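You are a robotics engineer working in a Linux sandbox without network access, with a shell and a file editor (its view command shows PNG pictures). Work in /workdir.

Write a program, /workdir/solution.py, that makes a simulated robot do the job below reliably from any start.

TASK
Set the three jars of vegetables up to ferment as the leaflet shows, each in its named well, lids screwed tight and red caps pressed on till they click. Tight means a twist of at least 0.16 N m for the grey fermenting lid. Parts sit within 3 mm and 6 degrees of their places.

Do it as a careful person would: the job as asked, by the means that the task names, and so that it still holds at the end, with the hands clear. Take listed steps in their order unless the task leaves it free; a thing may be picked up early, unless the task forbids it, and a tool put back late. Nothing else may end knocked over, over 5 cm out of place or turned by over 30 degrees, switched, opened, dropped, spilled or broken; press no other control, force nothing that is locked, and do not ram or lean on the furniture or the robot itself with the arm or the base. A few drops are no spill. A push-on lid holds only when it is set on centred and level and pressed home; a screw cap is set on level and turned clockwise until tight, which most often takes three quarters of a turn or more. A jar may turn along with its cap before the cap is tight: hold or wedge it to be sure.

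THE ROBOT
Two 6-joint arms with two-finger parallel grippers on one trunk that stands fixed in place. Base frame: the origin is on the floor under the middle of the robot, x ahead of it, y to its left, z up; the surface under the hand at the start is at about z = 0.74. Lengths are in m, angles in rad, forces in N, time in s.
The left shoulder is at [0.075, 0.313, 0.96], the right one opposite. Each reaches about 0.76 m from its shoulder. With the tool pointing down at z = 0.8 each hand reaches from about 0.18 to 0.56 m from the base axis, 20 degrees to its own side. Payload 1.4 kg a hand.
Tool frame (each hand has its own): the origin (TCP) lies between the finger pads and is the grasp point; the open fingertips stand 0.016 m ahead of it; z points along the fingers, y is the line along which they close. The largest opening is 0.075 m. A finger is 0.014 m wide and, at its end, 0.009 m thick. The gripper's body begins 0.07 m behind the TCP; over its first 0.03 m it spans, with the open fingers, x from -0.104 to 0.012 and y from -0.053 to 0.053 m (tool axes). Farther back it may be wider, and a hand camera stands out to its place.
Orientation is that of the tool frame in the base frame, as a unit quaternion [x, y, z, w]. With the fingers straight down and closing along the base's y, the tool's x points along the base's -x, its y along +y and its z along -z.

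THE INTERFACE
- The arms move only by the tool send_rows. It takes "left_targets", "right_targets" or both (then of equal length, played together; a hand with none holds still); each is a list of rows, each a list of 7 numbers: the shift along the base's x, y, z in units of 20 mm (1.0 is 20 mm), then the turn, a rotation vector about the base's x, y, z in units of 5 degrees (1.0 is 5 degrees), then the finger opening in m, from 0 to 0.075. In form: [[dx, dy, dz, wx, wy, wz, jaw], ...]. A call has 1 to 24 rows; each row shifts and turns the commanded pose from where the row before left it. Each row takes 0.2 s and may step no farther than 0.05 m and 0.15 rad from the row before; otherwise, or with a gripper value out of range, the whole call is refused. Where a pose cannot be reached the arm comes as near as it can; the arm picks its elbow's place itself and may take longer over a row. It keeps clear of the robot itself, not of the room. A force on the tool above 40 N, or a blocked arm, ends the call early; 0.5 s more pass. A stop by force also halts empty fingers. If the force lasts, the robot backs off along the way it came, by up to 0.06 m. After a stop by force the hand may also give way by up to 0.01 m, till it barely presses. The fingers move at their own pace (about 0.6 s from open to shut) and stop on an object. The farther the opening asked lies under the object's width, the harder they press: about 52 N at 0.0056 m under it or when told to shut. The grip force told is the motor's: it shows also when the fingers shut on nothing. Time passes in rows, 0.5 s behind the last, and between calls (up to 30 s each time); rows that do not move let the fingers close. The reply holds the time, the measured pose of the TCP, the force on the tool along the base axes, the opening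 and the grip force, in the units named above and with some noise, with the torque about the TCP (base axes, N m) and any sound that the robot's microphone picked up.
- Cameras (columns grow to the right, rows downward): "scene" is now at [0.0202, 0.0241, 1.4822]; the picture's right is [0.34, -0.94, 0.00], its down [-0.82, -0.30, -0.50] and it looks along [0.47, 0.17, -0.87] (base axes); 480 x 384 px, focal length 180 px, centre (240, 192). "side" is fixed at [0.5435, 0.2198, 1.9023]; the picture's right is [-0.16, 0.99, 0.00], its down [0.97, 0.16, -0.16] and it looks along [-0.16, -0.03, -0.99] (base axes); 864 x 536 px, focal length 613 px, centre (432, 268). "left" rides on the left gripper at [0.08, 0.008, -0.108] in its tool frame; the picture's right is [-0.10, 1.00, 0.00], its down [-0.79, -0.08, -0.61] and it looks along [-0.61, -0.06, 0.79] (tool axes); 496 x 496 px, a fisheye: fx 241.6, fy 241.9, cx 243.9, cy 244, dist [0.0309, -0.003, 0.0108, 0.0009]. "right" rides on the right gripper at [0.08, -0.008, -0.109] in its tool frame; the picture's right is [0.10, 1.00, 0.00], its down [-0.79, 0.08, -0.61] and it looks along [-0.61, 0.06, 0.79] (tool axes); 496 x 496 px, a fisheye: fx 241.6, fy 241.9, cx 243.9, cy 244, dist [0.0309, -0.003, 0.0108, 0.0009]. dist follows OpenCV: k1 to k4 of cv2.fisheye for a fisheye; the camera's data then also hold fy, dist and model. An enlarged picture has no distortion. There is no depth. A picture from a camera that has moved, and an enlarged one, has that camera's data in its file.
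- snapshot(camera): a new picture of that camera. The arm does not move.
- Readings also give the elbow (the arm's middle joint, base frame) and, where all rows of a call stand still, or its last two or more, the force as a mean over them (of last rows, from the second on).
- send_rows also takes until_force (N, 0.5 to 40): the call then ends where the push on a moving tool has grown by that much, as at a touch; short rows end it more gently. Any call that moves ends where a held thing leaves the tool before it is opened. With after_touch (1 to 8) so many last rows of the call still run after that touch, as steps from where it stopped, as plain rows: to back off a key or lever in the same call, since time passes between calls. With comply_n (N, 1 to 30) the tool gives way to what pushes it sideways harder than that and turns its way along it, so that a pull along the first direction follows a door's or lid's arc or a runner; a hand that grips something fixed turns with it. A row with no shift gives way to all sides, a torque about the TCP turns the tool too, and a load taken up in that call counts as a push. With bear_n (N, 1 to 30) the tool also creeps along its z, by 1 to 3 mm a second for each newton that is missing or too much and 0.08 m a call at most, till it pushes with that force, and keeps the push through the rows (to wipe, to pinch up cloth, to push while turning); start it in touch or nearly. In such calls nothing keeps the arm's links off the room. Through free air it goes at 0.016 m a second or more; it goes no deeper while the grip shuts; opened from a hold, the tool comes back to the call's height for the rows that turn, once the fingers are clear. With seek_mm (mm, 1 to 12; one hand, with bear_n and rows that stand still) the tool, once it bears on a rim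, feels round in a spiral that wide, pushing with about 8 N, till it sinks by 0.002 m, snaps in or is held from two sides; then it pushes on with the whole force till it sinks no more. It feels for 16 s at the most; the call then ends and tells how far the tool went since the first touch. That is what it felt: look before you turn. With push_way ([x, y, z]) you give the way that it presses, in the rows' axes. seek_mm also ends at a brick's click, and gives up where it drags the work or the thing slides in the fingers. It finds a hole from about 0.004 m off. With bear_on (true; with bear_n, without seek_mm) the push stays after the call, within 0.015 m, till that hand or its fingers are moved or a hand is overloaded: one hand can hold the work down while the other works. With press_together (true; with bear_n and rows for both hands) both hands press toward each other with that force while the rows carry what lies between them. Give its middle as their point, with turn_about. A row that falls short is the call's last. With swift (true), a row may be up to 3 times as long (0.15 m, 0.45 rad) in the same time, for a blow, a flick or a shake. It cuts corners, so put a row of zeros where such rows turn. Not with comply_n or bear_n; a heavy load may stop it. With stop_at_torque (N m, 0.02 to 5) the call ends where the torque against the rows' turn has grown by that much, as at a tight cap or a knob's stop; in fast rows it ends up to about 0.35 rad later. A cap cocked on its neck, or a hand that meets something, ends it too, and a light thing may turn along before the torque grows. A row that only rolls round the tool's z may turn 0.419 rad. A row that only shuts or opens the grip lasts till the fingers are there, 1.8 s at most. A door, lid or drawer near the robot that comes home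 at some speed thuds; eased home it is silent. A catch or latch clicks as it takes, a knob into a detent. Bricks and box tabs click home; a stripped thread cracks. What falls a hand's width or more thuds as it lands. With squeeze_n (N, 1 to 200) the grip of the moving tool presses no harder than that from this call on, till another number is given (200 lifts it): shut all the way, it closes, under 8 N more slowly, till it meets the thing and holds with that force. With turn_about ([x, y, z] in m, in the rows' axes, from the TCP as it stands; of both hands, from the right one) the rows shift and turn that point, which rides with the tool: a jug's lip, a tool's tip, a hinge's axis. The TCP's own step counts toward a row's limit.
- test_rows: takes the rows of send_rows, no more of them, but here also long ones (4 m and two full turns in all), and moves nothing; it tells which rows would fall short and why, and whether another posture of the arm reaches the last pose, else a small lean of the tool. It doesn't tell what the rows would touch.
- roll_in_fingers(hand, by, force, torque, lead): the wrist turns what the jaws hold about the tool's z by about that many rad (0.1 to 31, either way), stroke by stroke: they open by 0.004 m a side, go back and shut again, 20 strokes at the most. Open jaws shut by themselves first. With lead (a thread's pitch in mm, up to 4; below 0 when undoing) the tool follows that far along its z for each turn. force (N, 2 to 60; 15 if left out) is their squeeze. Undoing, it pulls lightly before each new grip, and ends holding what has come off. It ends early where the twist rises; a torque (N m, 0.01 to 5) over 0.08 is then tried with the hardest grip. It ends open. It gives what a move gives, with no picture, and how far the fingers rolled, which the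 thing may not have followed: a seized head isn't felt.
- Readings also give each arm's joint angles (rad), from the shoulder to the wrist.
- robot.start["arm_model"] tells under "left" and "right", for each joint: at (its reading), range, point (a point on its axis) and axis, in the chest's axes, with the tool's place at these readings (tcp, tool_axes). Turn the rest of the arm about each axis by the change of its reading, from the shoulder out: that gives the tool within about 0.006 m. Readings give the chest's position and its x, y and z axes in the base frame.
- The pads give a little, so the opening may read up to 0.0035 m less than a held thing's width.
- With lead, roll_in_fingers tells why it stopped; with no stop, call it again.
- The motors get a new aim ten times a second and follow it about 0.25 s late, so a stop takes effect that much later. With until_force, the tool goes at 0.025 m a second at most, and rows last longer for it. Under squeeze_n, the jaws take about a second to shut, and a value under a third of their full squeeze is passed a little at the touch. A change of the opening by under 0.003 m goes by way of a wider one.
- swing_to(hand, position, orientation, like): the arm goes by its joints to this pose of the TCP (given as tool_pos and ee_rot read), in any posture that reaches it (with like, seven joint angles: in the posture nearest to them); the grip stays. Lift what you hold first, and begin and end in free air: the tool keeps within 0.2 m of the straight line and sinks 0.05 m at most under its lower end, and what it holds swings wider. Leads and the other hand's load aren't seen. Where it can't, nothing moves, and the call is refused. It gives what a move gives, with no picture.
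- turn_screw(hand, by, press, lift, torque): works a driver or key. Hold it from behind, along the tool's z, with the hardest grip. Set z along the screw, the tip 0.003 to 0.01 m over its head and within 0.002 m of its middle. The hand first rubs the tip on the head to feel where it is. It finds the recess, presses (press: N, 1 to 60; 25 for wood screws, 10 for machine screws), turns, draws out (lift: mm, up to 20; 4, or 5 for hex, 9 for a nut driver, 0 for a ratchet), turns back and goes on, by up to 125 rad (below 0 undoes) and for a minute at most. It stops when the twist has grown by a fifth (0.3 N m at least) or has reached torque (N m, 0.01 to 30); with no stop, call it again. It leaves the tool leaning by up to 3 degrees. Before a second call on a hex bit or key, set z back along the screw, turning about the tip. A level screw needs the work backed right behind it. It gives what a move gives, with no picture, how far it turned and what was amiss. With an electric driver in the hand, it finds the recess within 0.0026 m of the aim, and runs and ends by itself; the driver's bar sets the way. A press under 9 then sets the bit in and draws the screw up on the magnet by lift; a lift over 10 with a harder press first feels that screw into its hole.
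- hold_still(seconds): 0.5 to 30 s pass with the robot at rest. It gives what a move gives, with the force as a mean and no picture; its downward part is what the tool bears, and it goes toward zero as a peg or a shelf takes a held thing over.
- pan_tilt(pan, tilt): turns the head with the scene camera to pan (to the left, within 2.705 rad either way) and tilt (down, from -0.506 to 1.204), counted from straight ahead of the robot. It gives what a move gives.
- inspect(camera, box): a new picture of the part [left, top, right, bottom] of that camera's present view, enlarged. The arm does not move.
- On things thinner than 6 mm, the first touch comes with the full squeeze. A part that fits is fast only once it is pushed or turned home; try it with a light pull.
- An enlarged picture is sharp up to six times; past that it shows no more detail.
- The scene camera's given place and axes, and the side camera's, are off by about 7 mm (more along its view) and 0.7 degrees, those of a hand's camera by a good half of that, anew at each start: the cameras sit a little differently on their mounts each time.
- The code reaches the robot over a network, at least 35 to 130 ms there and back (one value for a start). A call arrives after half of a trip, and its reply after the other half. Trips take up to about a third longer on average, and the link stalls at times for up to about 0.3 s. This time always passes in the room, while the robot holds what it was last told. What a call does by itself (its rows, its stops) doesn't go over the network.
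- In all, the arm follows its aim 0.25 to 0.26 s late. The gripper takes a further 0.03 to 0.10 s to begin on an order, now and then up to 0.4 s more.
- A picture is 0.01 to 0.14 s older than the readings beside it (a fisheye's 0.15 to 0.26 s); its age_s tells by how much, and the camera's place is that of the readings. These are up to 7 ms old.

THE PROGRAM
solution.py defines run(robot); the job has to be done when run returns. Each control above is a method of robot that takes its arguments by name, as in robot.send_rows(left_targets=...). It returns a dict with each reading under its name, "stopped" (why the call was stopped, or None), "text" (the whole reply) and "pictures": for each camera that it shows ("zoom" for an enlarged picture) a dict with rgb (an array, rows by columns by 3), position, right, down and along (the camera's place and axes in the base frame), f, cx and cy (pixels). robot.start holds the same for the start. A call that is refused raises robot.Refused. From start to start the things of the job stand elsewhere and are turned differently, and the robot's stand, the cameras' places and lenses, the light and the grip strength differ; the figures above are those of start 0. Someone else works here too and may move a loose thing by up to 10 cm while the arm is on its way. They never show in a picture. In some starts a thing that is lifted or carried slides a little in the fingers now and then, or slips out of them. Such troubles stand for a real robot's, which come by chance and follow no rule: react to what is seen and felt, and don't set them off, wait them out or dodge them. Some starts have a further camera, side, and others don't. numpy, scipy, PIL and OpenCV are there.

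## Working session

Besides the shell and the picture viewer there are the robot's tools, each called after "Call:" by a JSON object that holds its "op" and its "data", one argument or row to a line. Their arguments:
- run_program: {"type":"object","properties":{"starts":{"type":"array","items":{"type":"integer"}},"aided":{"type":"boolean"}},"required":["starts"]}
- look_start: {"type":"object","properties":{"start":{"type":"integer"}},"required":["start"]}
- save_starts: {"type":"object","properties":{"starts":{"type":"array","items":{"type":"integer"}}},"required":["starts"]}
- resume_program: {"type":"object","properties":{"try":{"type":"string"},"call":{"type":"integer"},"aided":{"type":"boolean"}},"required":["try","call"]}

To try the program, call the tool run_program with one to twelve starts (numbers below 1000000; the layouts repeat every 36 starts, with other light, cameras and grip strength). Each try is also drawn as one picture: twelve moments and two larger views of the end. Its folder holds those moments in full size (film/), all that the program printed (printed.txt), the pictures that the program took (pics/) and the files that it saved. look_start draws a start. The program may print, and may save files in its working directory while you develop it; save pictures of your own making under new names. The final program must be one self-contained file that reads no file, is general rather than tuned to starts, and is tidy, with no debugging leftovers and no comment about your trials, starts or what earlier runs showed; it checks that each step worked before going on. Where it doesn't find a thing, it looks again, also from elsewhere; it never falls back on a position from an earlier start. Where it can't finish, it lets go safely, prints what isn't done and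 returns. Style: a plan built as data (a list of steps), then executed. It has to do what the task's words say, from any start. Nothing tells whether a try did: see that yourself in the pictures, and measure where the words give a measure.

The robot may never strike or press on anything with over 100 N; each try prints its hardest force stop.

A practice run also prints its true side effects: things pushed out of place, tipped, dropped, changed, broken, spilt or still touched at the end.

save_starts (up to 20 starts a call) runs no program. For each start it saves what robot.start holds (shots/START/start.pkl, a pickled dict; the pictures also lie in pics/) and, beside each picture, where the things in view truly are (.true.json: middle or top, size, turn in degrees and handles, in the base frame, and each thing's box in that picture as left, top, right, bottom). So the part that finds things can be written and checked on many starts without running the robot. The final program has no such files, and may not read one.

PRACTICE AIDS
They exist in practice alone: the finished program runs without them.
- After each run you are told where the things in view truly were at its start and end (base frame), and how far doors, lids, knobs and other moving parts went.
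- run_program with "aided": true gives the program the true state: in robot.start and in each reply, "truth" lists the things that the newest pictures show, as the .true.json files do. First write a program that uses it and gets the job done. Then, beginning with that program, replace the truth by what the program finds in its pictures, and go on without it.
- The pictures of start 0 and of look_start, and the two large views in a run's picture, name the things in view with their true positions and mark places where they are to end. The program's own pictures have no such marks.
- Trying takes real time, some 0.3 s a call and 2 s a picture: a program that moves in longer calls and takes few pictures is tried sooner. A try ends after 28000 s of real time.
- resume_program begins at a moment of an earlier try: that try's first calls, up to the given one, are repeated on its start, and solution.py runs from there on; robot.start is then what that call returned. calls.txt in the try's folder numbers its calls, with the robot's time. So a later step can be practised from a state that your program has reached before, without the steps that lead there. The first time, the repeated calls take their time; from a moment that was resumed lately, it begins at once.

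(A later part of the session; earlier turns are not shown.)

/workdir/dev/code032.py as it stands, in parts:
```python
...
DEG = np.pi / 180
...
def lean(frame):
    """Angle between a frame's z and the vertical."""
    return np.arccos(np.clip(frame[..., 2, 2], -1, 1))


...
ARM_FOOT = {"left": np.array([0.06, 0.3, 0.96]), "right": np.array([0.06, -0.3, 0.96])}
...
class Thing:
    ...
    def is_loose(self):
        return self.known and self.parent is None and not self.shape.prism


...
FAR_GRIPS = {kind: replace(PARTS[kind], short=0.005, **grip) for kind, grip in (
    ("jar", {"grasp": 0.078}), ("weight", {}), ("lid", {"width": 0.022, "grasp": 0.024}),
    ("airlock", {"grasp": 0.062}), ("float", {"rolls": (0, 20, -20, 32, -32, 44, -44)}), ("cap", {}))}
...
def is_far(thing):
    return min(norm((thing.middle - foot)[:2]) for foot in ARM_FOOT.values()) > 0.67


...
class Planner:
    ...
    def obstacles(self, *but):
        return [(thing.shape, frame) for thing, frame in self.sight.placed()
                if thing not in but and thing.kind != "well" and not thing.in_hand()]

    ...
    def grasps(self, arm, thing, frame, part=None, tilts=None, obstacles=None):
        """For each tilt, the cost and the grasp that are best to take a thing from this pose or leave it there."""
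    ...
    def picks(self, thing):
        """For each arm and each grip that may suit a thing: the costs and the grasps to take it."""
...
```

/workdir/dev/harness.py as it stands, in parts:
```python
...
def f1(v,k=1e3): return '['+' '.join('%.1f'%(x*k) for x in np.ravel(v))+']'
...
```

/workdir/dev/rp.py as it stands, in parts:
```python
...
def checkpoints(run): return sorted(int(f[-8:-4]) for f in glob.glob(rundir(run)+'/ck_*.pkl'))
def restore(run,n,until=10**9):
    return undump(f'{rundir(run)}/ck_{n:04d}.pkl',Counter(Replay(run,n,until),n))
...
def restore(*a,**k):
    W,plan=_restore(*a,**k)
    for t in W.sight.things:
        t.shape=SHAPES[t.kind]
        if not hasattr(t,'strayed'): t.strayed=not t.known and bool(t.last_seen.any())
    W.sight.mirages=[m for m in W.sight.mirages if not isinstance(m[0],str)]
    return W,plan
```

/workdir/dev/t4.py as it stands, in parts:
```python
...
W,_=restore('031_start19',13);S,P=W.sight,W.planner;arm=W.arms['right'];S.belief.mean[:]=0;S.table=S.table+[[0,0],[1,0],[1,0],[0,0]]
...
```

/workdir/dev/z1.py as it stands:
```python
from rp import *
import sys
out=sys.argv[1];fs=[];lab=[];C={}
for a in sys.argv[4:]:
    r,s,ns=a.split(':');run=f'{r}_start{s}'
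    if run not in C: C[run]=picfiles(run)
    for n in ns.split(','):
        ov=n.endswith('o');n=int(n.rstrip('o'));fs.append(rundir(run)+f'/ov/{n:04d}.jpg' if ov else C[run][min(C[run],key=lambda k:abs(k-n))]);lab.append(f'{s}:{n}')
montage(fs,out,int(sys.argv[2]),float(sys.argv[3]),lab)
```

View /tmp/a.png

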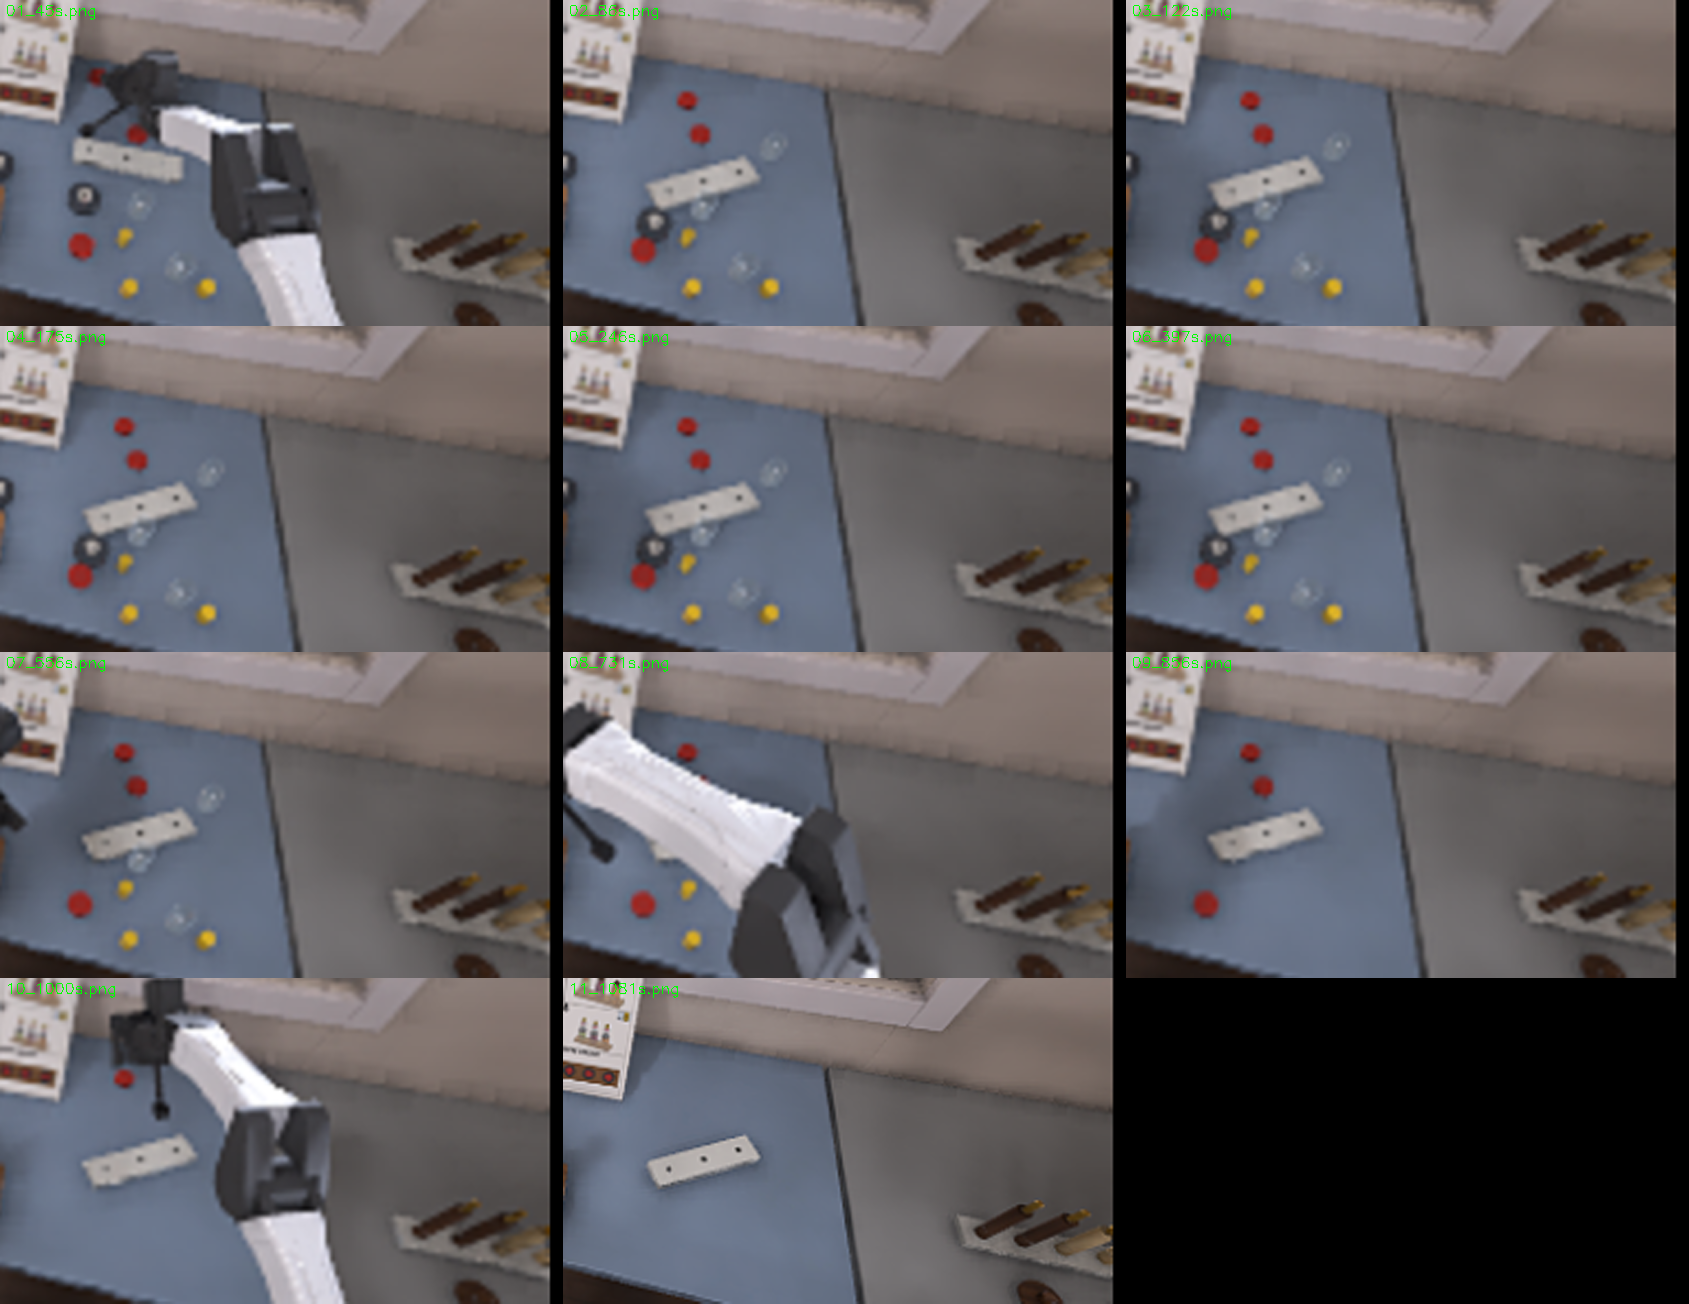

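```bash
cd /workdir/runs; awk '/STEP make room  try 0 call 327/,/STEP airlock for the kraut  try 0 call 370/' 032_start25/log.txt | cut -c1-200 | head -60; cd ../dev; python z1.py /tmp/a.png 4 0.9 032:25:331,333,334,336,352,354,356,358
```

```text
STEP make room  try 0 call 327 cpu 53 wall 495
PICK float left at[678.7 35.6 754.9] cost 2.91 tilt 52 short 0.005 place ('[500.0 575.0 740.0]', '[0.0 0.0 1.0]')
  drv 329 l n36 at[663.0 36.7 812.2] miss[-1.6 -0.2 -0.8] F[-4.3 2.8 1.1] Tz -0.03 w 41.1  
  look 330 flo:0.99[1.2 2.9 0.7] cap:0.94 air:0.77 
  look 331 flo:0.99[-1.2 0.7 0.8]  flo-true[-0.3 -3.9 -0.1] lean 0.0/0
  drv 332 l n2 at[667.8 37.7 816.9] miss[2.7 -0.4 4.1] F[-4.6 3.2 1.0] Tz -0.01 w 41.1  
  drv 333 l n2 at[664.9 37.4 813.0] miss[-0.3 -0.6 0.3] F[1.4 -1.2 0.2] Tz 0.02 w 41.1  
  drv 334 l n5 at[665.7 38.2 774.6] miss[0.5 -0.1 -0.2] F[-3.3 2.0 1.5] Tz -0.00 w 41.1  
  look 335 flo:0.50[0.1 -0.7 0.1]  flo-true[-0.4 -3.9 -0.1] lean 0.0/0
  drv 336 l n1 at[664.4 38.2 771.5] miss[-0.7 0.2 -1.2] F[0.8 -0.2 0.3] Tz 0.04 w 41.1  
  grip 337 (0.0,) -> 0.0 f 33.5 moved[3.4 -1.7 2.9]
TROUBLE Hindered('the fingers shut to 0.0000 m on the float') at ['make_room:2166', 'relocate:2069', 'pick:2045', 'take_up:2078']
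PRINT make room: the fingers shut to 0.0000 m on the float
STEP make room (recover) try 1 call 337 cpu 61 wall 513
  drv 338 l n6 at[668.4 36.9 817.5] miss[0.5 0.2 -2.0] F[-0.7 0.1 0.0] Tz -0.01 w 0.0  
  drv 341 l n52 at[93.2 622.8 1018.1] miss[-0.2 -1.2 2.0] F[0.0 -0.1 0.4] Tz -0.01 w 0.0  
  look 343 lea:0.78[0.1 -0.6 0.4] sta:0.80[0.0 0.0 -0.0] rac:0.96[0.1 -0.1 0.1]  sta-true[-1.9 -1.8 0.0] lean 0.3/0
  look 349 sta:0.95 rac:0.96 cap:1.00 cap:0.98 cap:0.98 flo:1.00 flo:1.00 air:0.80 air:0.88 
  look 349 lea:1.00 sta:0.92 wel:0.95 wel:0.96 wel:0.85 cap:0.99 lid:0.93 lid:0.90 lid:0.93 
  look 349 sta:0.94 lid:0.94 
  look 349 lea:0.69 rac:0.95 cap:0.98 cap:1.00 flo:MISS air:0.68[34.9 -2.9 -0.1] air:0.81 
  look 349 lea:0.85 rac:0.93 lid:0.99 lid:0.95 
  look 349 lea:0.93 
  LOSE float [678.6 36.2 754.9]
  FOUND float [715.4 28.6 755.0] lean 0 [0.0 0.0 1.0] share 0.61 [-5.6 -6.4 4.0]
  SURVEY missing []
STEP make room  try 1 call 349 cpu 64 wall 526
PICK float left at[715.4 28.6 755.0] cost 5.13 tilt 66 short 0.005 place ('[305.0 710.0 740.0]', '[0.0 0.0 1.0]')
  drv 352 l n50 at[701.1 31.4 807.5] miss[0.5 0.7 -3.1] F[-4.7 2.7 1.8] Tz 0.01 w 41.3  
  look 353 cap:0.95 
  look 354 flo:none  flo-true[-5.5 -6.4 4.0] lean 0.0/90
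  RESTS 355 float False now -19@0/0.06 |  true tilt 90
  drv 356 l n5 at[699.5 30.4 772.1] miss[-1.1 -0.2 -0.6] F[-3.6 1.8 1.4] Tz 0.03 w 41.3  
  look 357 flo:none  flo-true[-5.5 -6.4 4.0] lean 0.0/90
  grip 358 (0.0,) -> 0.3 f 31.1 moved[0.3 0.1 0.7]
TROUBLE Hindered('the fingers shut to 0.0003 m on the float') at ['make_room:2166', 'relocate:2069', 'pick:2045', 'take_up:2078']
PRINT make room: the fingers shut to 0.0003 m on the float
STEP make room (recover) try 2 call 358 cpu 68 wall 544
  drv 359 l n6 at[700.9 30.8 815.9] miss[0.8 0.1 -1.7] F[2.6 -1.2 -1.5] Tz -0.02 w 0.3  
  drv 362 l n53 at[93.0 624.2 1019.1] miss[-0.4 -0.0 2.9] F[0.2 1.4 0.4] Tz -0.04 w 0.3  
  look 364 lea:0.88[-2.8 -1.5 5.2] sta:0.87[-0.3 -0.1 0.1] rac:0.96[-0.7 -0.0 0.6]  sta-true[-2.1 -1.8 0.0] lean 0.3/0
  look 370 sta:0.95 rac:0.96[-2.3 -0.0 3.3] cap:1.00 cap:0.98 cap:0.98 flo:1.00 flo:1.00 air:0.77 air:0.83 
  look 370 lea:1.00 sta:0.89 wel:0.85 wel:0.91 wel:0.81 cap:0.99 lid:0.93 lid:0.90 lid:0.95 
  look 370 sta:0.89 lid:0.93 
  look 370 lea:0.65[0.6 6.4 -0.2] rac:0.98 cap:0.98 cap:1.00 flo:MISS air:0.69 air:0.82 
  look 370 lea:0.92 rac:0.93 lid:0.97 lid:0.94 
  look 370 lea:0.94 
  LOSE float [715.6 28.6 755.0]
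  FOUND float [725.5 65.0 755.0] lean 0 [0.0 0.0 1.0] share 0.56 [-5.5 -8.0 4.0]
  SURVEY missing []
STEP make room  try 2 call 370 cpu 71 wall 557
STEP airlock for the kraut  try 0 call 370 cpu 74 wall 559
```

View /tmp/a.png

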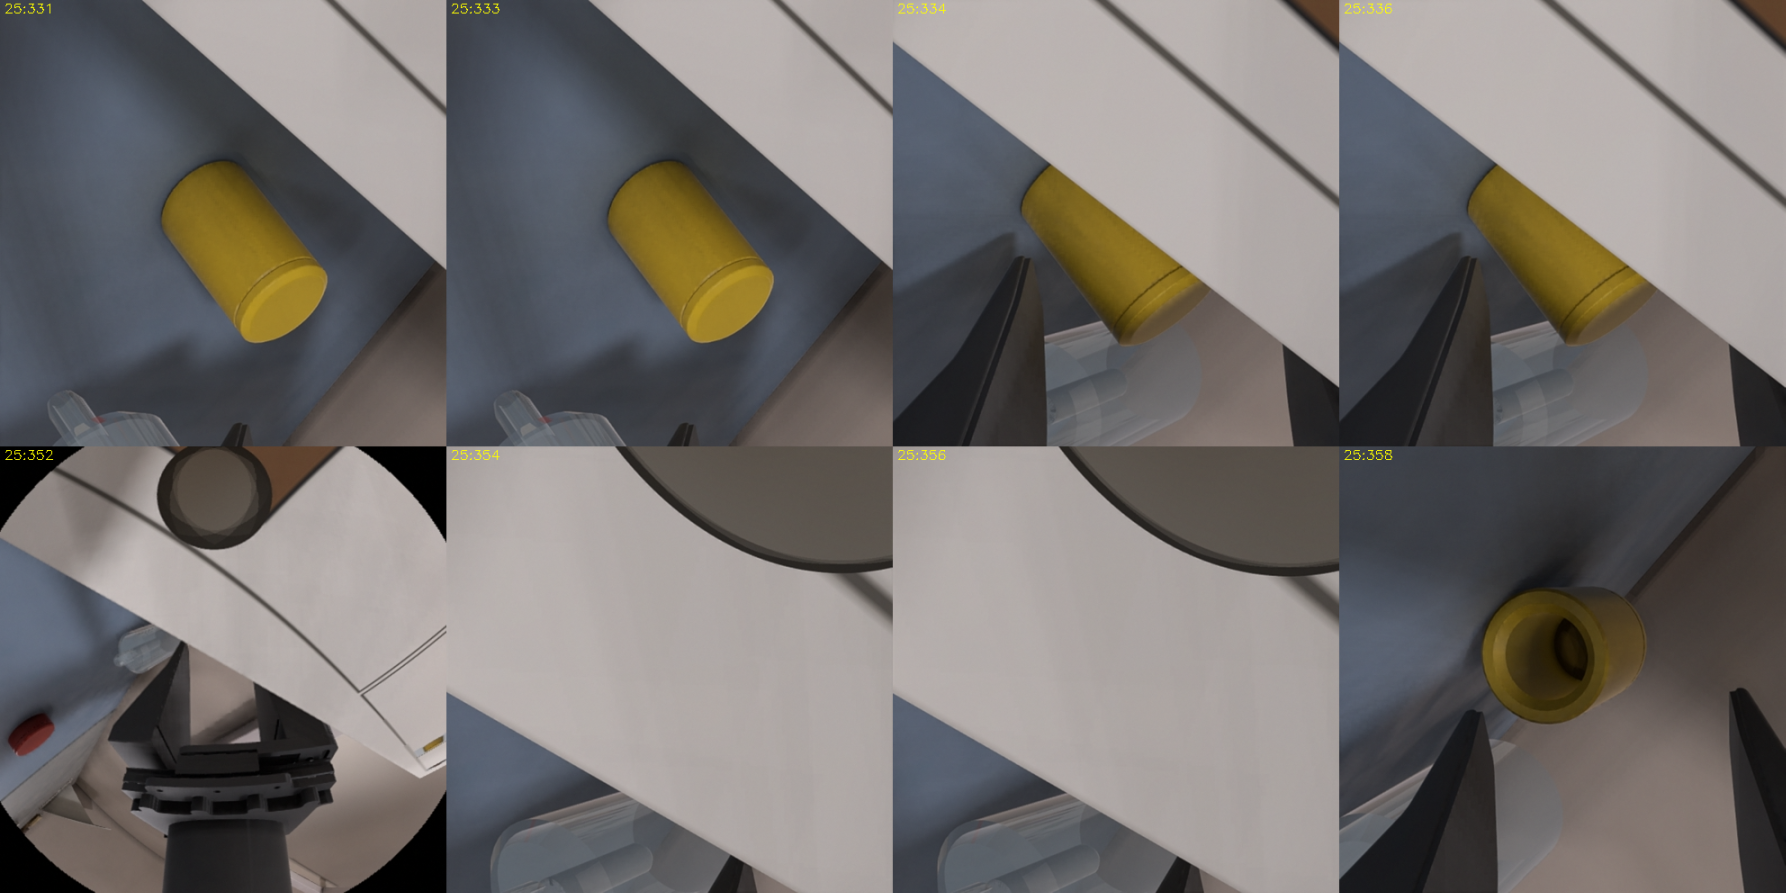

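```bash
cd /workdir/dev; cat t5.py; cat rp.py; cat src/50_arm.py
```

```text
import rp,sys
from rp import *
def show(m): return m and f'{m.thing.kind} {m.arm.side} cost {m.cost:.2f} at{f1(m.thing.middle)} drags {m.part.drags} short {m.part.short} low {m.part.low} yz {(m.thing.frame@m.grasp)[2,1]:.2f} tilt {np.arccos(-(m.thing.frame@m.grasp)[2,2])/DEG:.0f} to {m.place is not None and f1(m.place[:3,3])} j {f1(m.arm.joints_for(m.thing.frame@m.grasp),1)}'
if __name__=='__main__':
  for a in sys.argv[1:]:
    run,i=a.split(':');W,_=restore(run,checkpoints(run)[int(i)]);t0=time.time()
    for t in W.sight.things:
        m=t.is_loose() and W.planner.way_out(t)
        if m or t.is_loose() and is_far(t): print(a,t.kind,show(m))
    print('%.0f s'%(time.time()-t0))
"""offline: load sources + harness, replay a run from a checkpoint"""
import glob,os,json,pickle,types
os.environ.setdefault('OMP_NUM_THREADS','1')
for _f in [os.environ['CODE']] if 'CODE' in os.environ else sorted(glob.glob('/workdir/dev/src/*.py'))+['/workdir/dev/harness.py']: exec(compile(open(_f).read(),_f,'exec'))
from montage import montage
WRITE_OV=False
class Refused(Exception): pass
class End(BaseException): pass
def rundir(r): return glob.glob(f'/workdir/runs/{r}')[0] if not r.startswith('/') else r
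def replies(run):
    out={};f=open(rundir(run)+'/replies.pkl','rb')
    while True:
        try: n,name,k,d=pickle.load(f)
        except EOFError: return out
        out[n]=name,k,d
def picfiles(run,R=None):
    R=R or replies(run);fs=sorted((f for f in glob.glob(rundir(run)+'/pics/*.png') if '/000_' not in f),key=lambda f:int(f.split('/')[-1].split('_')[0]))
    ns=[n for n in R if R[n][0] in('snapshot','inspect')];assert len(fs)==len(ns),(len(fs),len(ns));return dict(zip(ns,fs))
class Replay:
    Refused=Refused
    def __init__(s,run,n=0,until=10**9): s.run=rundir(run);s.start=pickle.load(open(s.run+'/start.pkl','rb'));s.R=replies(run);s.n=n;s.until=until;s.files=picfiles(run,s.R)
    def reply(s,n):
        name,k,d=s.R[n];d=dict(d);d['pictures']={c:dict(p,rgb=cv2.imread(s.files[n])[:,:,::-1].copy()) for c,p in d['pictures'].items() if name in('snapshot','inspect')};return d
    def __getattr__(s,name):
        if name.startswith('__'): raise AttributeError(name)
        def f(**k):
            if s.n>=s.until or s.n+1 not in s.R: raise End('end')
            if s.R[s.n+1][0]!=name: raise End(f'diverged at {s.n+1}: {name} vs {s.R[s.n+1][0]}')
            s.n+=1;return s.reply(s.n)
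        return f
def checkpoints(run): return sorted(int(f[-8:-4]) for f in glob.glob(rundir(run)+'/ck_*.pkl'))
def restore(run,n,until=10**9):
    return undump(f'{rundir(run)}/ck_{n:04d}.pkl',Counter(Replay(run,n,until),n))
def replay(run,until,frm=None,quiet=False):
    """worker just before call until+1"""
    global LOG
    n=max(c for c in checkpoints(run) if c<=(until-1 if frm is None else frm));W,plan=restore(run,n,until);old=LOG
    if quiet: LOG=open(os.devnull,'w')
    try:
        while step:=W.next_step(plan): W.attempt(step)
    except End as e:
        if str(e)!='end': print(e)
    LOG=old;return W
_restore=restore
def restore(*a,**k):
    W,plan=_restore(*a,**k)
    for t in W.sight.things:
        t.shape=SHAPES[t.kind]
        if not hasattr(t,'strayed'): t.strayed=not t.known and bool(t.last_seen.any())
    W.sight.mirages=[m for m in W.sight.mirages if not isinstance(m[0],str)]
    return W,plan
# ---------------------------------------------------------------------------- moving

WIDE_OPEN = 0.075
GRASP_POINT = np.array([0.0, 0.0, 0.011])


class Arm(ArmModel):
    """Drives one arm, leading each joint by as much as friction and weight hold it back."""

    FRICTION = np.array([0.07, 0.25, 0.1, 0.45, 0.45, 0.45]) * DEG
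    STIFFNESS = np.array([300.0, 290.0, 290.0, 12.0, 12.0, 8.0])
    SAG_CHANGE = np.r_[np.array([0.08, 0.15, 0.15, 0.3, 0.25, 0.2]) * DEG, [0.7 * MM] * 3]
    JITTER = 0.8 * MM

    def __init__(self, robot, belief, side):
        super().__init__(belief, side, robot.start)
        self.robot, self.reply = robot, robot.start
        self.aim = self.read_tool(robot.start)
        self.sag, self.sag_cov = np.zeros(9), 4 * np.diag(self.SAG_CHANGE ** 2)
        self.jaw, self.held, self.part = WIDE_OPEN, None, None
        self.aim_lost = self.parked = self.clicked = False

    def send(self, aims):
        """Sends the commanded pose through these poses."""
        for first in range(0, len(aims), 24):
            poses = np.concatenate([[self.aim], aims[first:first + 24]])
            turns = rotvec_of(poses[1:, :3, :3] @ np.swapaxes(poses[:-1, :3, :3], 1, 2))
            rows = np.c_[np.diff(poses[:, :3, 3], axis=0) / 0.02, turns / (5 * DEG), np.full(len(turns), self.jaw)]
            self.reply = self.robot.send_rows(**{self.side + "_targets": rows.round(7).tolist()})
            self.aim, self.opening = poses[-1], self.reply[self.side + "_grip_width"]
            self.follow(self.read_tool(self.reply))
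            self.clicked |= any(sound in self.reply["text"].lower() for sound in ("click", "snap"))
            if self.reply["stopped"] or "out of reach" in self.reply["text"]:
                self.aim, self.aim_lost = self.aim_for(self.joints), True
                raise Hindered(f"the {self.side} arm was stopped: {self.reply['stopped'] or 'out of reach'}")

    def aim_for(self, joints):
        """The pose to command for these joints: they sag, and the tool as a whole stays a little off."""
        joints = np.clip(joints + self.sag[:6], JOINT_LOW - JOINT_SPARE, JOINT_HIGH + JOINT_SPARE)
        return pose(self.sag[6:]) @ chain(self.side, joints)[2]

    def grip(self, jaw):
        self.jaw = float(jaw)
        self.send([self.aim])
        self.sag_cov += np.diag(self.SAG_CHANGE ** 2) / 2

    def slopes(self, joints, point):
        """How a point of the tool moves, and the tool turns, with each joint: (..., joint, 6)."""
        points, axes, tool = chain(self.side, joints)
        return np.concatenate([np.cross(axes, (tool @ [*point, 1])[..., None, :3] - points), axes], -1)

    def straining(self, joints, press):
        """How far the joints must be led for the hand to press straight down with this force."""
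        return -np.asarray(press)[..., None] * self.slopes(joints + self.bent(joints), GRASP_POINT)[..., 2] / self.STIFFNESS

    def paced(self, corners, pace):
        """Joints row by row along these corners, starting and ending gently."""
        corners = np.array([self.joints, *corners])
        fine = np.concatenate([np.linspace(a, b, 12, endpoint=False) for a, b in zip(corners, corners[1:])] + [corners[-1:]])
        shifts = norm(np.diff(chain(self.side, fine)[2][:, :3, 3], axis=0), axis=1)
        rows = np.r_[0, np.cumsum(np.maximum(shifts / pace, abs(np.diff(fine, axis=0)).sum(1) / min(5 * pace, 0.13)))]
        count = int(np.ceil(rows[-1] + 1.5))
        weights = np.minimum(np.minimum(0.45 * np.arange(1, count + 1), 0.25 * np.arange(count, 0, -1) ** 1.3), 1.0)
        while weights.sum() < rows[-1]:
            weights = np.insert(weights, len(weights) // 2, 1.0)
        marks = np.cumsum(weights) / weights.sum() * rows[-1]
        return np.stack([np.interp(marks, rows, column) for column in fine.T], 1)

    def drive(self, path, free=True, press=0.0):
        """Plays joints row by row, pressing straight down with this force (one, or one for each row).

        In free air, what is left over corrects the later commands.
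        """
        path = np.clip(path, JOINT_LOW - JOINT_SPARE / 2, JOINT_HIGH + JOINT_SPARE / 2)
        start, resting, sense, commands = self.joints, self.joints, np.zeros(6), []
        for joints in path:
            ahead = joints - resting
            moves = (abs(ahead) > 0.25 * self.FRICTION) | (ahead * sense > 1e-5)
            sense, resting = np.where(moves, np.sign(ahead), sense), np.where(moves, joints, resting)
            commands.append(resting + self.FRICTION * sense)
        commands = np.array(commands) + self.straining(path, press)
        aimed = solve_joints(self.side, pose(-self.sag[6:]) @ self.aim) - self.sag[:6]
        ramp = np.linspace(aimed, commands[0], int(abs(commands[0] - aimed).sum() / 0.14) + 2)[1:]
        self.parked = False
        self.send(self.aim_for(np.r_[ramp, commands[1:], commands[-1:]]))
        if free and norm((chain(self.side, path[-1])[2] - chain(self.side, self.joints)[2])[:3, 3]) > 0.02 + 0.03 * self.aim_lost:
            if norm(self.felt()[0]) < 10:
                self.aim, self.aim_lost = self.aim_for(self.joints), True
            raise Hindered(f"the {self.side} arm did not get where it should")
        if free and self.aim_lost:
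            self.aim, self.aim_lost = self.aim_for(self.joints + self.FRICTION * sense), False
        elif free:
            self.learn_sag(resting - self.joints, sense != 0, norm(resting - start))

    def learn_sag(self, miss, moved, way):
        per_shift = np.linalg.pinv(self.slopes(self.joints, np.zeros(3)).T)[:, :3]
        slopes = np.c_[np.eye(6), per_shift]
        noise = per_shift @ per_shift.T * self.JITTER ** 2 + np.diag((0.4 * self.FRICTION + ~moved) ** 2)
        self.sag_cov += np.diag(self.SAG_CHANGE ** 2) * min(0.03 + way, 1.0)
        gain = self.sag_cov @ slopes.T @ np.linalg.inv(slopes @ self.sag_cov @ slopes.T + noise)
        self.sag += gain @ miss.clip(-0.03, 0.03)
        self.sag_cov -= gain @ slopes @ self.sag_cov

    def travel(self, corners, pace=0.04):
        self.drive(self.paced(corners, pace))

    def line_to(self, tool):
        """Joints along the straight way to a true tool pose."""
        here = self.frame
        shares = np.linspace(0, 1, 5)[1:, None]
        axes = turn(shares * rotvec_of(tool[:3, :3] @ here[:3, :3].T)) @ here[:3, :3]
        corners = self.joints_for(pose(here[:3, 3] + shares * (tool - here)[:3, 3], axes))
        if joint_room(corners).min() < -0.08:
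            raise Hindered(f"the {self.side} arm does not reach")
        return corners

    def glide(self, tool, pace=0.012, free=True):
        """Moves straight to a true tool pose."""
        self.drive(self.paced(self.line_to(tool), pace), free)

    def rise(self, height):
        """Lifts the hand straight up, as far as it reaches."""
        tools = raised(self.frame, np.linspace(height, 0, 8, endpoint=False))
        able = joint_room(self.joints_for(tools)) > -0.03
        if able.any():
            self.glide(tools[able.argmax()])

    def shift(self, way, point, free=True):
        """Shifts a point of the tool a little with the stiff joints alone; the wrist stays put."""
        slopes = self.slopes(self.joints + self.bent(self.joints), point)[:3, :3]
        step = np.linalg.solve(slopes @ slopes.T + 0.015 ** 2 * np.eye(3), slopes @ way)
        shares = np.linspace(0, 1, int(norm(way) / 0.004) + 2)[1:, None]
        self.drive(self.joints + shares * np.r_[step, 0, 0, 0], free)

    def settle(self, tool, point, within):
        """Corrects until a point of the tool is where this pose would have it; gives what is left."""
        if norm(rotvec_of(tool[:3, :3] @ self.frame[:3, :3].T)) > 1.2 * DEG:
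            self.glide(tool)
        for _ in range(3):
            miss = carry(tool - self.frame, point)
            if norm(miss * [1, 1, 0.6]) < within:
                break
            self.shift(miss, point)
        return norm(carry(tool - self.frame, point))

    def bear(self, force, joints):
        """Presses straight down from these joints, at which the hand just touches."""
        self.drive([joints] * 3, False, np.linspace(force / 2, force, 3))

    def rest(self):
        """Takes the strain off a hand whose load touches something."""
        for _ in range(3):
            self.drive([self.joints], False)
            if norm(self.felt()[0]) < 6:
                break

    def felt(self):
        """The force on the tool and the torque about its grasp point."""
        force = np.array(self.reply[self.side + "_wrist_force"])
        return force, self.reply[self.side + "_torque"] - np.cross(self.frame[:3, :3] @ GRASP_POINT, force)

    def doubt(self, joints, thing):
        """How far off the tool may be at these joints, against a thing."""
        return np.sqrt(np.trace(self.belief.spread(relative(self.locate(joints), thing.locate())[1][:3])))
```

```bash
cd /workdir/dev; cat src/00_geometry.py | sed -n 95,170p; sed -n 1,110p src/10_shapes.py
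```

```text
    return np.stack(np.meshgrid(*ranges, indexing="ij"), -1).reshape(-1, len(ranges))


def span(half, step):
    count = int(np.ceil(half / step))
    return np.arange(-count, count + 1) * step


def pointing(heading, tilt):
    """Tool axes with the fingers leaning by tilt from straight down toward heading."""
    lean_axes = turn(np.asarray(tilt, float)[..., None] * np.array([0.0, -1.0, 0.0]))
    return spin(heading)[..., :3, :3] @ lean_axes @ np.diag([-1.0, 1.0, -1.0])


# ---------------------------------------------------------------------------- kinematics

UPPER_ARM, FOREARM, FOREARM_BEND = 0.264, np.hypot(0.245, 0.06), np.arctan2(0.06, 0.245)
SHOULDER_OUT, WRIST_LINK = 0.02, 0.074
WRIST_IN_TOOL = np.array([-0.0439, 0.0, -0.1663])
ARM_FOOT = {"left": np.array([0.06, 0.3, 0.96]), "right": np.array([0.06, -0.3, 0.96])}
# Joints as used here: swing, shoulder, elbow, wrist pitch, wrist yaw, roll, alike for both arms.
JOINT_LOW = np.array([-2.5, -1.5, FOREARM_BEND + 0.39, -1.5, -1.35, -2.02])
JOINT_HIGH = np.array([2.5, 2.02, 2.9, 1.5, 1.35, 2.02])
JOINT_SPARE = np.array([0.08, 0.036, 0.08, 0.036, 0.18, 0.036])    # how far these limits may be overstepped


def chain(side, joints):
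    """A point on each joint's axis, those axes and the tool's pose."""
    swing, shoulder, elbow, bend, yaw, roll = np.moveaxis(joints[..., None], -2, 0)
    out = np.concatenate([np.cos(swing), np.sin(swing), 0 * swing], -1)
    across = np.cross(UP, out)
    fore, pitch = shoulder + elbow - FOREARM_BEND, shoulder + elbow + bend - np.pi / 2
    link = np.cos(pitch) * out - np.sin(pitch) * UP
    back = -np.sin(pitch) * out - np.cos(pitch) * UP
    z = np.cos(yaw) * link + np.sin(yaw) * across
    x = np.cos(roll) * back + np.sin(roll) * np.cross(z, back)
    steps = [ARM_FOOT[side] + 0 * out, SHOULDER_OUT * out,
             UPPER_ARM * (np.sin(shoulder) * out + np.cos(shoulder) * UP),
             FOREARM * (np.sin(fore) * out + np.cos(fore) * UP), WRIST_LINK * link, 0 * out]
    points = np.cumsum(np.stack(steps, -2), -2)
    axes = np.stack([UP + 0 * out, across, across, across, -back, z], -2)
    tool = np.stack([x, np.cross(z, x), z], -1)
    return points, axes, pose(points[..., 5, :] - tool @ WRIST_IN_TOOL, tool)


def solve_joints(side, tool):
    """Joints for a tool pose; the elbow is straight where the pose is too far."""
    x, z = tool[..., :3, 0], tool[..., :3, 2]
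    wrist = tool[..., :3, 3] + tool[..., :3, :3] @ WRIST_IN_TOOL - ARM_FOOT[side]
    swing = np.arctan2(wrist[..., 1], wrist[..., 0])
    out = np.stack([np.cos(swing), np.sin(swing), 0 * swing], -1)
    pitch = np.arctan2(-z[..., 2], (z * out).sum(-1))
    yaw = np.arcsin(np.clip((z * np.cross(UP, out)).sum(-1), -1, 1))
    ahead = (wrist * out).sum(-1) - SHOULDER_OUT - WRIST_LINK * np.cos(pitch)
    above = wrist[..., 2] + WRIST_LINK * np.sin(pitch)
    fold = np.arccos(np.clip((ahead ** 2 + above ** 2 - UPPER_ARM ** 2 - FOREARM ** 2)
                             / (2 * UPPER_ARM * FOREARM), -1, 1))
    shoulder = np.arctan2(ahead, above) - np.arctan2(FOREARM * np.sin(fold), UPPER_ARM + FOREARM * np.cos(fold))
    elbow = fold + FOREARM_BEND
    back = -np.sin(pitch)[..., None] * out - np.cos(pitch)[..., None] * UP
    roll = np.arctan2((x * np.cross(z, back)).sum(-1), (x * back).sum(-1))
    return np.stack([swing, shoulder, elbow, pitch - shoulder - elbow + np.pi / 2, yaw, roll], -1)


def joint_room(joints):
    """Angle left to the nearest joint limit; negative beyond it."""
    return np.minimum(joints - JOINT_LOW, JOINT_HIGH - joints).min(-1)


# ---------------------------------------------------------------------------- shapes

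@dataclass
class Lathe:
    """A surface of revolution: (radius, height) in mm from the bottom up."""
    profile: tuple
    solid: bool = True
    rings: tuple = ()     # corners whose whole circle shows
    hidden: tuple = ()    # corners whose circle does not show
    faint: bool = False   # shows only in close pictures or from the side
    sunk: float = 0.0     # how far up it lies in the hollow of the part's foot


@dataclass
class Shape:
    height: float
    lathes: tuple = ()
    prism: tuple = ()     # length along y and the cross-section's corners (x, z), in mm
    bodies: tuple = ()    # cylinders (radius, bottom, top) in mm that fill the thing out
    dye: tuple = ()       # points in mm that show its colour
    falls: tuple = ()     # degrees by which it may lean once it has fallen


def ring(radius, height, count=12):
    return tuple((radius * np.cos(a), radius * np.sin(a), height) for a in np.arange(count) * 2 * np.pi / count)


def block(length, width, height):
    return length, ((-width / 2, 0), (width / 2, 0), (width / 2, height), (-width / 2, height))


SHAPES = {
    "jar": Shape(0.105, (Lathe(((26.3, 2.8), (26.3, 70.6)), rings=(1,)), Lathe(((25.6, 103.9),), False, (0,)),
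                         Lathe(((22.85, 103.9),), False, (0,)), Lathe(((29.1, 25), (29.1, 84)), False, (), (0, 1), True)),
                 bodies=((29, 0, 105),), dye=ring(17, 66), falls=(90,)),
    "weight": Shape(0.0293, (Lathe(((20.55, 0.3), (20.55, 8.7), (19.4, 11.3))),
                             Lathe(((6.85, 11.3), (6.85, 27.7), (4.9, 29.3)), hidden=(0,))),
                    bodies=((20.6, 0, 11), (7, 11, 29.3)), dye=ring(15, 6), falls=(127, 180)),
    "lid": Shape(0.0278, (Lathe(((29.7, 0), (29.7, 15.2))), Lathe(((11, 15.5), (11, 26.7), (10.1, 27.8))),
                          Lathe(((6.2, 27.8),), False, (0,)), Lathe(((26, 0.6),), False, (0,), sunk=0.6)),
                 bodies=((30, 0, 15.5), (11, 15.5, 28)), dye=ring(25, 8), falls=(90, 148, 180)),
    "airlock": Shape(0.068, (Lathe(((17, 18.5), (17, 68)), False, (1,)), Lathe(((15.1, 68),), False, (0,)),
                             Lathe(((15.1, 18.9),), False, (0,)), Lathe(((3.95, 19.4), (3.95, 50.5), (2.6, 51.8))),
                             Lathe(((2.3, 0), (4, 5), (4, 15)), False, (), (1, 2), True)),
                     bodies=((4, 0, 18), (17, 18, 68)), falls=(90, 180)),
    "float": Shape(0.03, (Lathe(((10.4, 0), (10.4, 29), (9.3, 29.9))), Lathe(((6.75, 1.3),), False, (0,), sunk=1.3)),
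                   bodies=((10.5, 0, 30),), dye=ring(6, 18), falls=(90, 180)),
    "cap": Shape(0.012, (Lathe(((20.4, 0), (20.4, 11.4), (19.3, 12))), Lathe(((17.4, 0.7),), False, (0,), sunk=0.7)),
                 bodies=((20.5, 0, 12),), dye=ring(14, 7), falls=(90, 180)),
    "well": Shape(0.0177, (Lathe(((30.4, 17.7),), False, (0,)),)),
    "stand": Shape(0.028, prism=block(300, 92, 27.7),
                   dye=tuple(itertools.product((-34, 34), (-138, -50, 50, 138), (27.7,)))),
    "rack": Shape(0.017, prism=block(200, 50, 17), dye=tuple(itertools.product((-15, 15), (-88, -30, 30, 88), (17,)))),
    "leaflet": Shape(0.265, prism=(420, ((0, 0), (120, 0), (144, 265))),
                     dye=tuple((144 * up, y, 265 * up) for up in (0.05, 0.3, 0.58, 0.85) for y in (-195, -75, 75, 195))),
}
WELL_FLOOR, WELL_PITCH = 0.010, 0.1
VEGETABLES = ("kraut", "beet", "carrot")
# Colours against the table's: log red/green, log blue/green and log brightness.
COLOURS = {
    "kraut": (0.05, -0.6, 0.12), "beet": (0.68, 0.08, -0.9), "carrot": (0.66, -0.76, -0.25),
    "weight": (0.34, -0.3, -0.44), "lid": (0.07, -0.04, -0.62), "float": (0.28, -1.16, 0.15),
    "cap": (1.16, -0.2, -0.8), "stand": (0.43, -0.51, -0.12), "rack": (0.14, -0.2, 0.36), "leaflet": (0.15, -0.2, 0.25),
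}


def lathe_outline(lathe, eye, step):
    """Points and tangents of a lathe's outline as seen from eye."""
    profile = np.array(lathe.profile, float) * MM
    facing, away = np.arctan2(eye[1], eye[0]), max(np.hypot(eye[0], eye[1]), 1e-6)
    rises = np.diff(profile, axis=0)
    grazing = np.arccos(np.clip((profile[:-1, 0] + rises[:, 0] * (eye[2] - profile[:-1, 1]) / rises[:, 1]) / away, -1, 1))
    seen = [np.pi * (eye[2] < profile[0, 1]), *grazing, np.pi * (eye[2] > profile[-1, 1])]
    for corner, (radius, height) in enumerate(profile):
        low, high = sorted(seen[corner:corner + 2])
        low *= corner not in lathe.rings
        count = int((high - low) * radius / min(step, radius / 4) + 0.5) * (corner not in lathe.hidden)
        arc = low + (high - low) * (np.arange(count) + 0.5) / max(count, 1)
        arc = facing + np.r_[arc, -arc]
        yield np.c_[radius * np.cos(arc), radius * np.sin(arc), height + 0 * arc, -np.sin(arc), np.cos(arc), 0 * arc]
    for start, rise, angle in zip(profile, rises, grazing):
        count = int(norm(rise) / step) * (0 < angle < np.pi)
        line = start + rise * (np.arange(count)[:, None] + 0.5) / max(count, 1)
        for way in (facing - angle, facing + angle):
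            plane = np.array([[np.cos(way), np.sin(way), 0], [0, 0, 1]])
            yield np.c_[line @ plane, np.tile(unit(rise) @ plane, (count, 1))]


def line_outline(start, end, step):
    count = max(int(norm(end - start) / step), 1)
    points = start + (end - start) * (np.arange(count)[:, None] + 0.5) / count
    return np.c_[points, np.tile(unit(end - start), (count, 1))]


def prism_faces(prism):
    """Outward normals and offsets of a prism's faces: the long ones, then the two ends."""
    section = np.insert(np.array(prism[1], float) * MM, 1, 0, axis=1)
    normals = unit(np.cross([0, 1, 0], np.roll(section, -1, 0) - section))
    offsets = np.r_[(normals * section).sum(1), [prism[0] * MM / 2] * 2]
    return section, np.r_[normals, [[0, -1, 0], [0, 1, 0]]], offsets


def prism_outline(prism, eye, step):
    section, normals, offsets = prism_faces(prism)
    shows = normals @ eye > offsets
    ends = normals[-2:] * offsets[-1]
    for face, (corner, following) in enumerate(zip(section, np.roll(section, -1, 0))):
        if shows[face] or shows[(face - 1) % len(section)]:
            yield line_outline(corner + ends[0], corner + ends[1], step)
        for end, end_shows in zip(ends, shows[-2:]):
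```

```bash
cd /workdir/dev; cat t4.py; python t4.py 2>&1 | tail -30; cat > t6.py <<'E'
from t5 import *
run=sys.argv[1];W,_=restore(run,checkpoints(run)[int(sys.argv[2])]);P=W.planner
print(W.sight.table)
for t in W.sight.things:
    if t.known and t.kind!='well': print(t.kind,f1(t.middle),[int(1e3*norm((t.middle-f)[:2])) for f in ARM_FOOT.values()],int(lean(t.frame)/DEG))
for t in W.sight.things:
    if t.is_loose() and is_far(t):
        print(t.kind,f1(t.middle),[(k[0].side,k[2].short,round(v[0].min(),2)) for k,v in P.picks(t).items()])
        for o in P.obstacles(t):
            c=min(P.grasps(a,t,t.frame,FAR_GRIPS[t.kind],obstacles=[o])[0].min() for a in W.arms.values());print('   ',f1(o[1][:3,3]),'%.2f'%c)
E
python t6.py 032_start9 1
```

```text
import rp,sys
from rp import *
W,_=restore('031_start19',13);S,P=W.sight,W.planner;arm=W.arms['right'];S.belief.mean[:]=0;S.table=S.table+[[0,0],[1,0],[1,0],[0,0]]
far=[(SHAPES['cap'],pose([0,3,0]))]
for k in PARTS:
    t=S.one(k);o=[]
    for part in(PARTS[k],FAR_GRIPS[k]):
        for d in np.arange(.8,.6,-.002):
            c,g=P.grasps(arm,t,pose([.06+d,-.3,TABLE_Z]),part,obstacles=far)
            if np.isfinite(c.min()): o.append('%.0f tilt %.0f'%(d*1e3,tilt_and_heading(g[c.argmin()])[0]/DEG));break
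    print(k,o)
G=grid(np.arange(40,91,2.)*DEG,np.arange(-40,41,8)*DEG)
for op in(0,.04):
  for h in(6,12,20,28,34,68):
    o=[]
    for roll in(0,20,40,60,75,90,105):
        A=pose(axes=pointing(G[:,1],G[:,0]))@spin(roll*DEG)@pose([0,0,-.016])
        for d in np.arange(.82,.6,-.002):
            c=P.costs(arm,pose([.06+d,-.3,TABLE_Z+h*MM])@A,np.array([0.]),op,far)
            if np.isfinite(c.min()): o.append('r%d: %.0f t%.0f h%.0f'%(roll,d*1e3,*G[c.argmin()]/DEG));break
    print(op,h,*o,sep=' | ')
jar ['756 tilt 75', '766 tilt 79']
weight ['720 tilt 60', '724 tilt 60']
lid ['690 tilt 50', '724 tilt 60']
airlock ['746 tilt 70', '756 tilt 73']
float ['720 tilt 60', '750 tilt 61']
cap ['690 tilt 50', '706 tilt 54']
0 | 6 | r0: 706 t54 h0 | r20: 708 t54 h-8 | r40: 730 t60 h-8 | r60: 740 t62 h-16 | r75: 742 t60 h-16 | r90: 742 t58 h-16 | r105: 724 t48 h-8
0 | 12 | r0: 712 t56 h0 | r20: 720 t58 h-8 | r40: 736 t62 h-8 | r60: 748 t66 h-16 | r75: 748 t64 h-16 | r90: 750 t62 h-16 | r105: 736 t52 h-16
0 | 20 | r0: 718 t58 h0 | r20: 726 t60 h-8 | r40: 740 t64 h-8 | r60: 754 t70 h-16 | r75: 756 t68 h-16 | r90: 756 t66 h-16 | r105: 744 t56 h-16
0 | 28 | r0: 730 t62 h0 | r20: 732 t62 h-8 | r40: 748 t68 h-8 | r60: 760 t74 h-16 | r75: 760 t72 h-16 | r90: 762 t72 h-16 | r105: 752 t60 h-16
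0 | 34 | r0: 736 t64 h0 | r20: 736 t64 h-8 | r40: 752 t70 h-8 | r60: 762 t76 h-16 | r75: 764 t76 h-16 | r90: 764 t72 h-16 | r105: 758 t64 h-16
0 | 68 | r0: 762 t76 h0 | r20: 764 t78 h-8 | r40: 770 t82 h-8 | r60: 770 t84 h-8 | r75: 772 t80 h-16 | r90: 772 t78 h-16 | r105: 772 t76 h-16
0.04 | 6 | r0: 706 t54 h0 | r20: 708 t54 h-8 | r40: 668 t40 h-16
0.04 | 12 | r0: 712 t56 h0 | r20: 720 t58 h-8 | r40: 736 t62 h-8 | r60: 712 t50 h-16 | r75: 708 t46 h-16 | r90: 716 t46 h-16 | r105: 720 t46 h-8
0.04 | 20 | r0: 718 t58 h0 | r20: 726 t60 h-8 | r40: 740 t64 h-8 | r60: 754 t70 h-16 | r75: 752 t66 h-16 | r90: 754 t64 h-16 | r105: 744 t56 h-16
0.04 | 28 | r0: 730 t62 h0 | r20: 732 t62 h-8 | r40: 748 t68 h-8 | r60: 760 t74 h-16 | r75: 760 t72 h-16 | r90: 760 t68 h-16 | r105: 752 t60 h-16
0.04 | 34 | r0: 736 t64 h0 | r20: 736 t64 h-8 | r40: 752 t70 h-8 | r60: 762 t76 h-16 | r75: 764 t76 h-16 | r90: 764 t72 h-16 | r105: 758 t64 h-16
0.04 | 68 | r0: 762 t76 h0 | r20: 764 t78 h-8 | r40: 770 t82 h-8 | r60: 770 t84 h-8 | r75: 772 t80 h-16 | r90: 772 t78 h-16 | r105: 772 t76 h-16
[[ 0.345 -0.475]
 [ 0.895 -0.475]
 [ 0.895  0.695]
 [ 0.345  0.695]]
leaflet [706.4 110.4 872.5] [673, 765] 0
stand [491.3 113.7 754.0] [469, 597] 0
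rack [638.5 -199.4 748.5] [764, 587] 0
jar [759.2 384.2 792.5] [704, 978] 0
jar [546.3 363.3 792.5] [490, 822] 0
jar [642.7 372.2 792.4] [587, 889] 0
cap [400.8 -19.3 746.0] [467, 441] 0
cap [741.6 -189.7 745.9] [839, 690] 0
cap [565.3 -169.0 746.0] [689, 522] 0
float [585.6 92.1 755.0] [565, 655] 0
float [535.4 -224.3 755.0] [707, 481] 0
float [399.6 -331.1 755.0] [716, 340] 0
weight [588.2 271.5 754.6] [528, 778] 0
weight [428.7 590.1 754.7] [469, 963] 0
weight [397.6 279.6 754.6] [338, 670] 0
lid [527.5 583.3 753.8] [546, 999] 0
lid [634.1 -29.6 753.8] [662, 634] 0
lid [484.4 -143.4 753.9] [613, 452] 0
airlock [806.0 -186.9 774.0] [890, 754] 0
airlock [585.2 -403.0 774.0] [877, 535] 0
airlock [615.5 143.9 774.0] [577, 711] 0
jar [759.2 384.2 792.5] [('left', 0, np.float64(inf)), ('left', 0.005, np.float64(1.87)), ('right', 0, np.float64(inf)), ('right', 0.005, np.float64(inf))]
    [706.4 110.6 740.0] 0.40
    [491.3 113.7 740.0] 0.40
    [638.5 -199.4 740.0] 0.40
    [546.4 363.1 740.0] 0.44
    [642.9 372.0 739.9] 1.17
    [400.8 -19.3 740.0] 0.40
    [741.6 -189.7 739.9] 0.40
    [565.3 -169.0 740.0] 0.40
    [585.6 92.1 740.0] 0.40
    [535.4 -224.3 740.0] 0.40
    [399.6 -331.1 740.0] 0.40
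    [588.2 271.5 740.0] 0.40
    [428.7 590.1 740.0] 0.40
    [397.6 279.6 740.0] 0.40
    [527.4 583.3 739.9] 0.40
    [634.1 -29.6 739.9] 0.40
    [484.4 -143.4 740.0] 0.40
    [805.9 -186.9 740.0] 0.40
    [585.2 -403.0 740.0] 0.40
    [615.5 143.8 740.0] 0.40
cap [741.6 -189.7 745.9] [('left', 0, np.float64(inf)), ('left', 0.005, np.float64(inf)), ('right', 0, np.float64(inf)), ('right', 0.005, np.float64(1.25))]
    [706.4 110.6 740.0] 0.55
    [491.3 113.7 740.0] 0.55
    [638.5 -199.4 740.0] 0.55
    [759.4 384.1 740.1] 0.55
    [546.4 363.1 740.0] 0.55
    [642.9 372.0 739.9] 0.55
    [400.8 -19.3 740.0] 0.55
    [565.3 -169.0 740.0] 0.55
    [585.6 92.1 740.0] 0.55
    [535.4 -224.3 740.0] 0.55
    [399.6 -331.1 740.0] 0.55
    [588.2 271.5 740.0] 0.55
    [428.7 590.1 740.0] 0.55
    [397.6 279.6 740.0] 0.55
    [527.4 583.3 739.9] 0.55
    [634.1 -29.6 739.9] 0.55
    [484.4 -143.4 740.0] 0.55
    [805.9 -186.9 740.0] 0.55
    [585.2 -403.0 740.0] 0.55
    [615.5 143.8 740.0] 0.55
airlock [806.0 -186.9 774.0] [('left', 0, np.float64(inf)), ('left', 0.005, np.float64(inf)), ('right', 0, np.float64(inf)), ('right', 0.005, np.float64(inf))]
    [706.4 110.6 740.0] 2.44
    [491.3 113.7 740.0] 2.44
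    [638.5 -199.4 740.0] inf
    [759.4 384.1 740.1] 2.44
    [546.4 363.1 740.0] 2.44
    [642.9 372.0 739.9] 2.44
    [400.8 -19.3 740.0] 2.44
    [741.6 -189.7 739.9] 2.44
    [565.3 -169.0 740.0] 2.44
    [585.6 92.1 740.0] 2.44
    [535.4 -224.3 740.0] 2.44
    [399.6 -331.1 740.0] 2.44
    [588.2 271.5 740.0] 2.44
    [428.7 590.1 740.0] 2.44
    [397.6 279.6 740.0] 2.44
    [527.4 583.3 739.9] 2.44
    [634.1 -29.6 739.9] 2.44
    [484.4 -143.4 740.0] 2.44
    [585.2 -403.0 740.0] 2.44
    [615.5 143.8 740.0] 2.44
```

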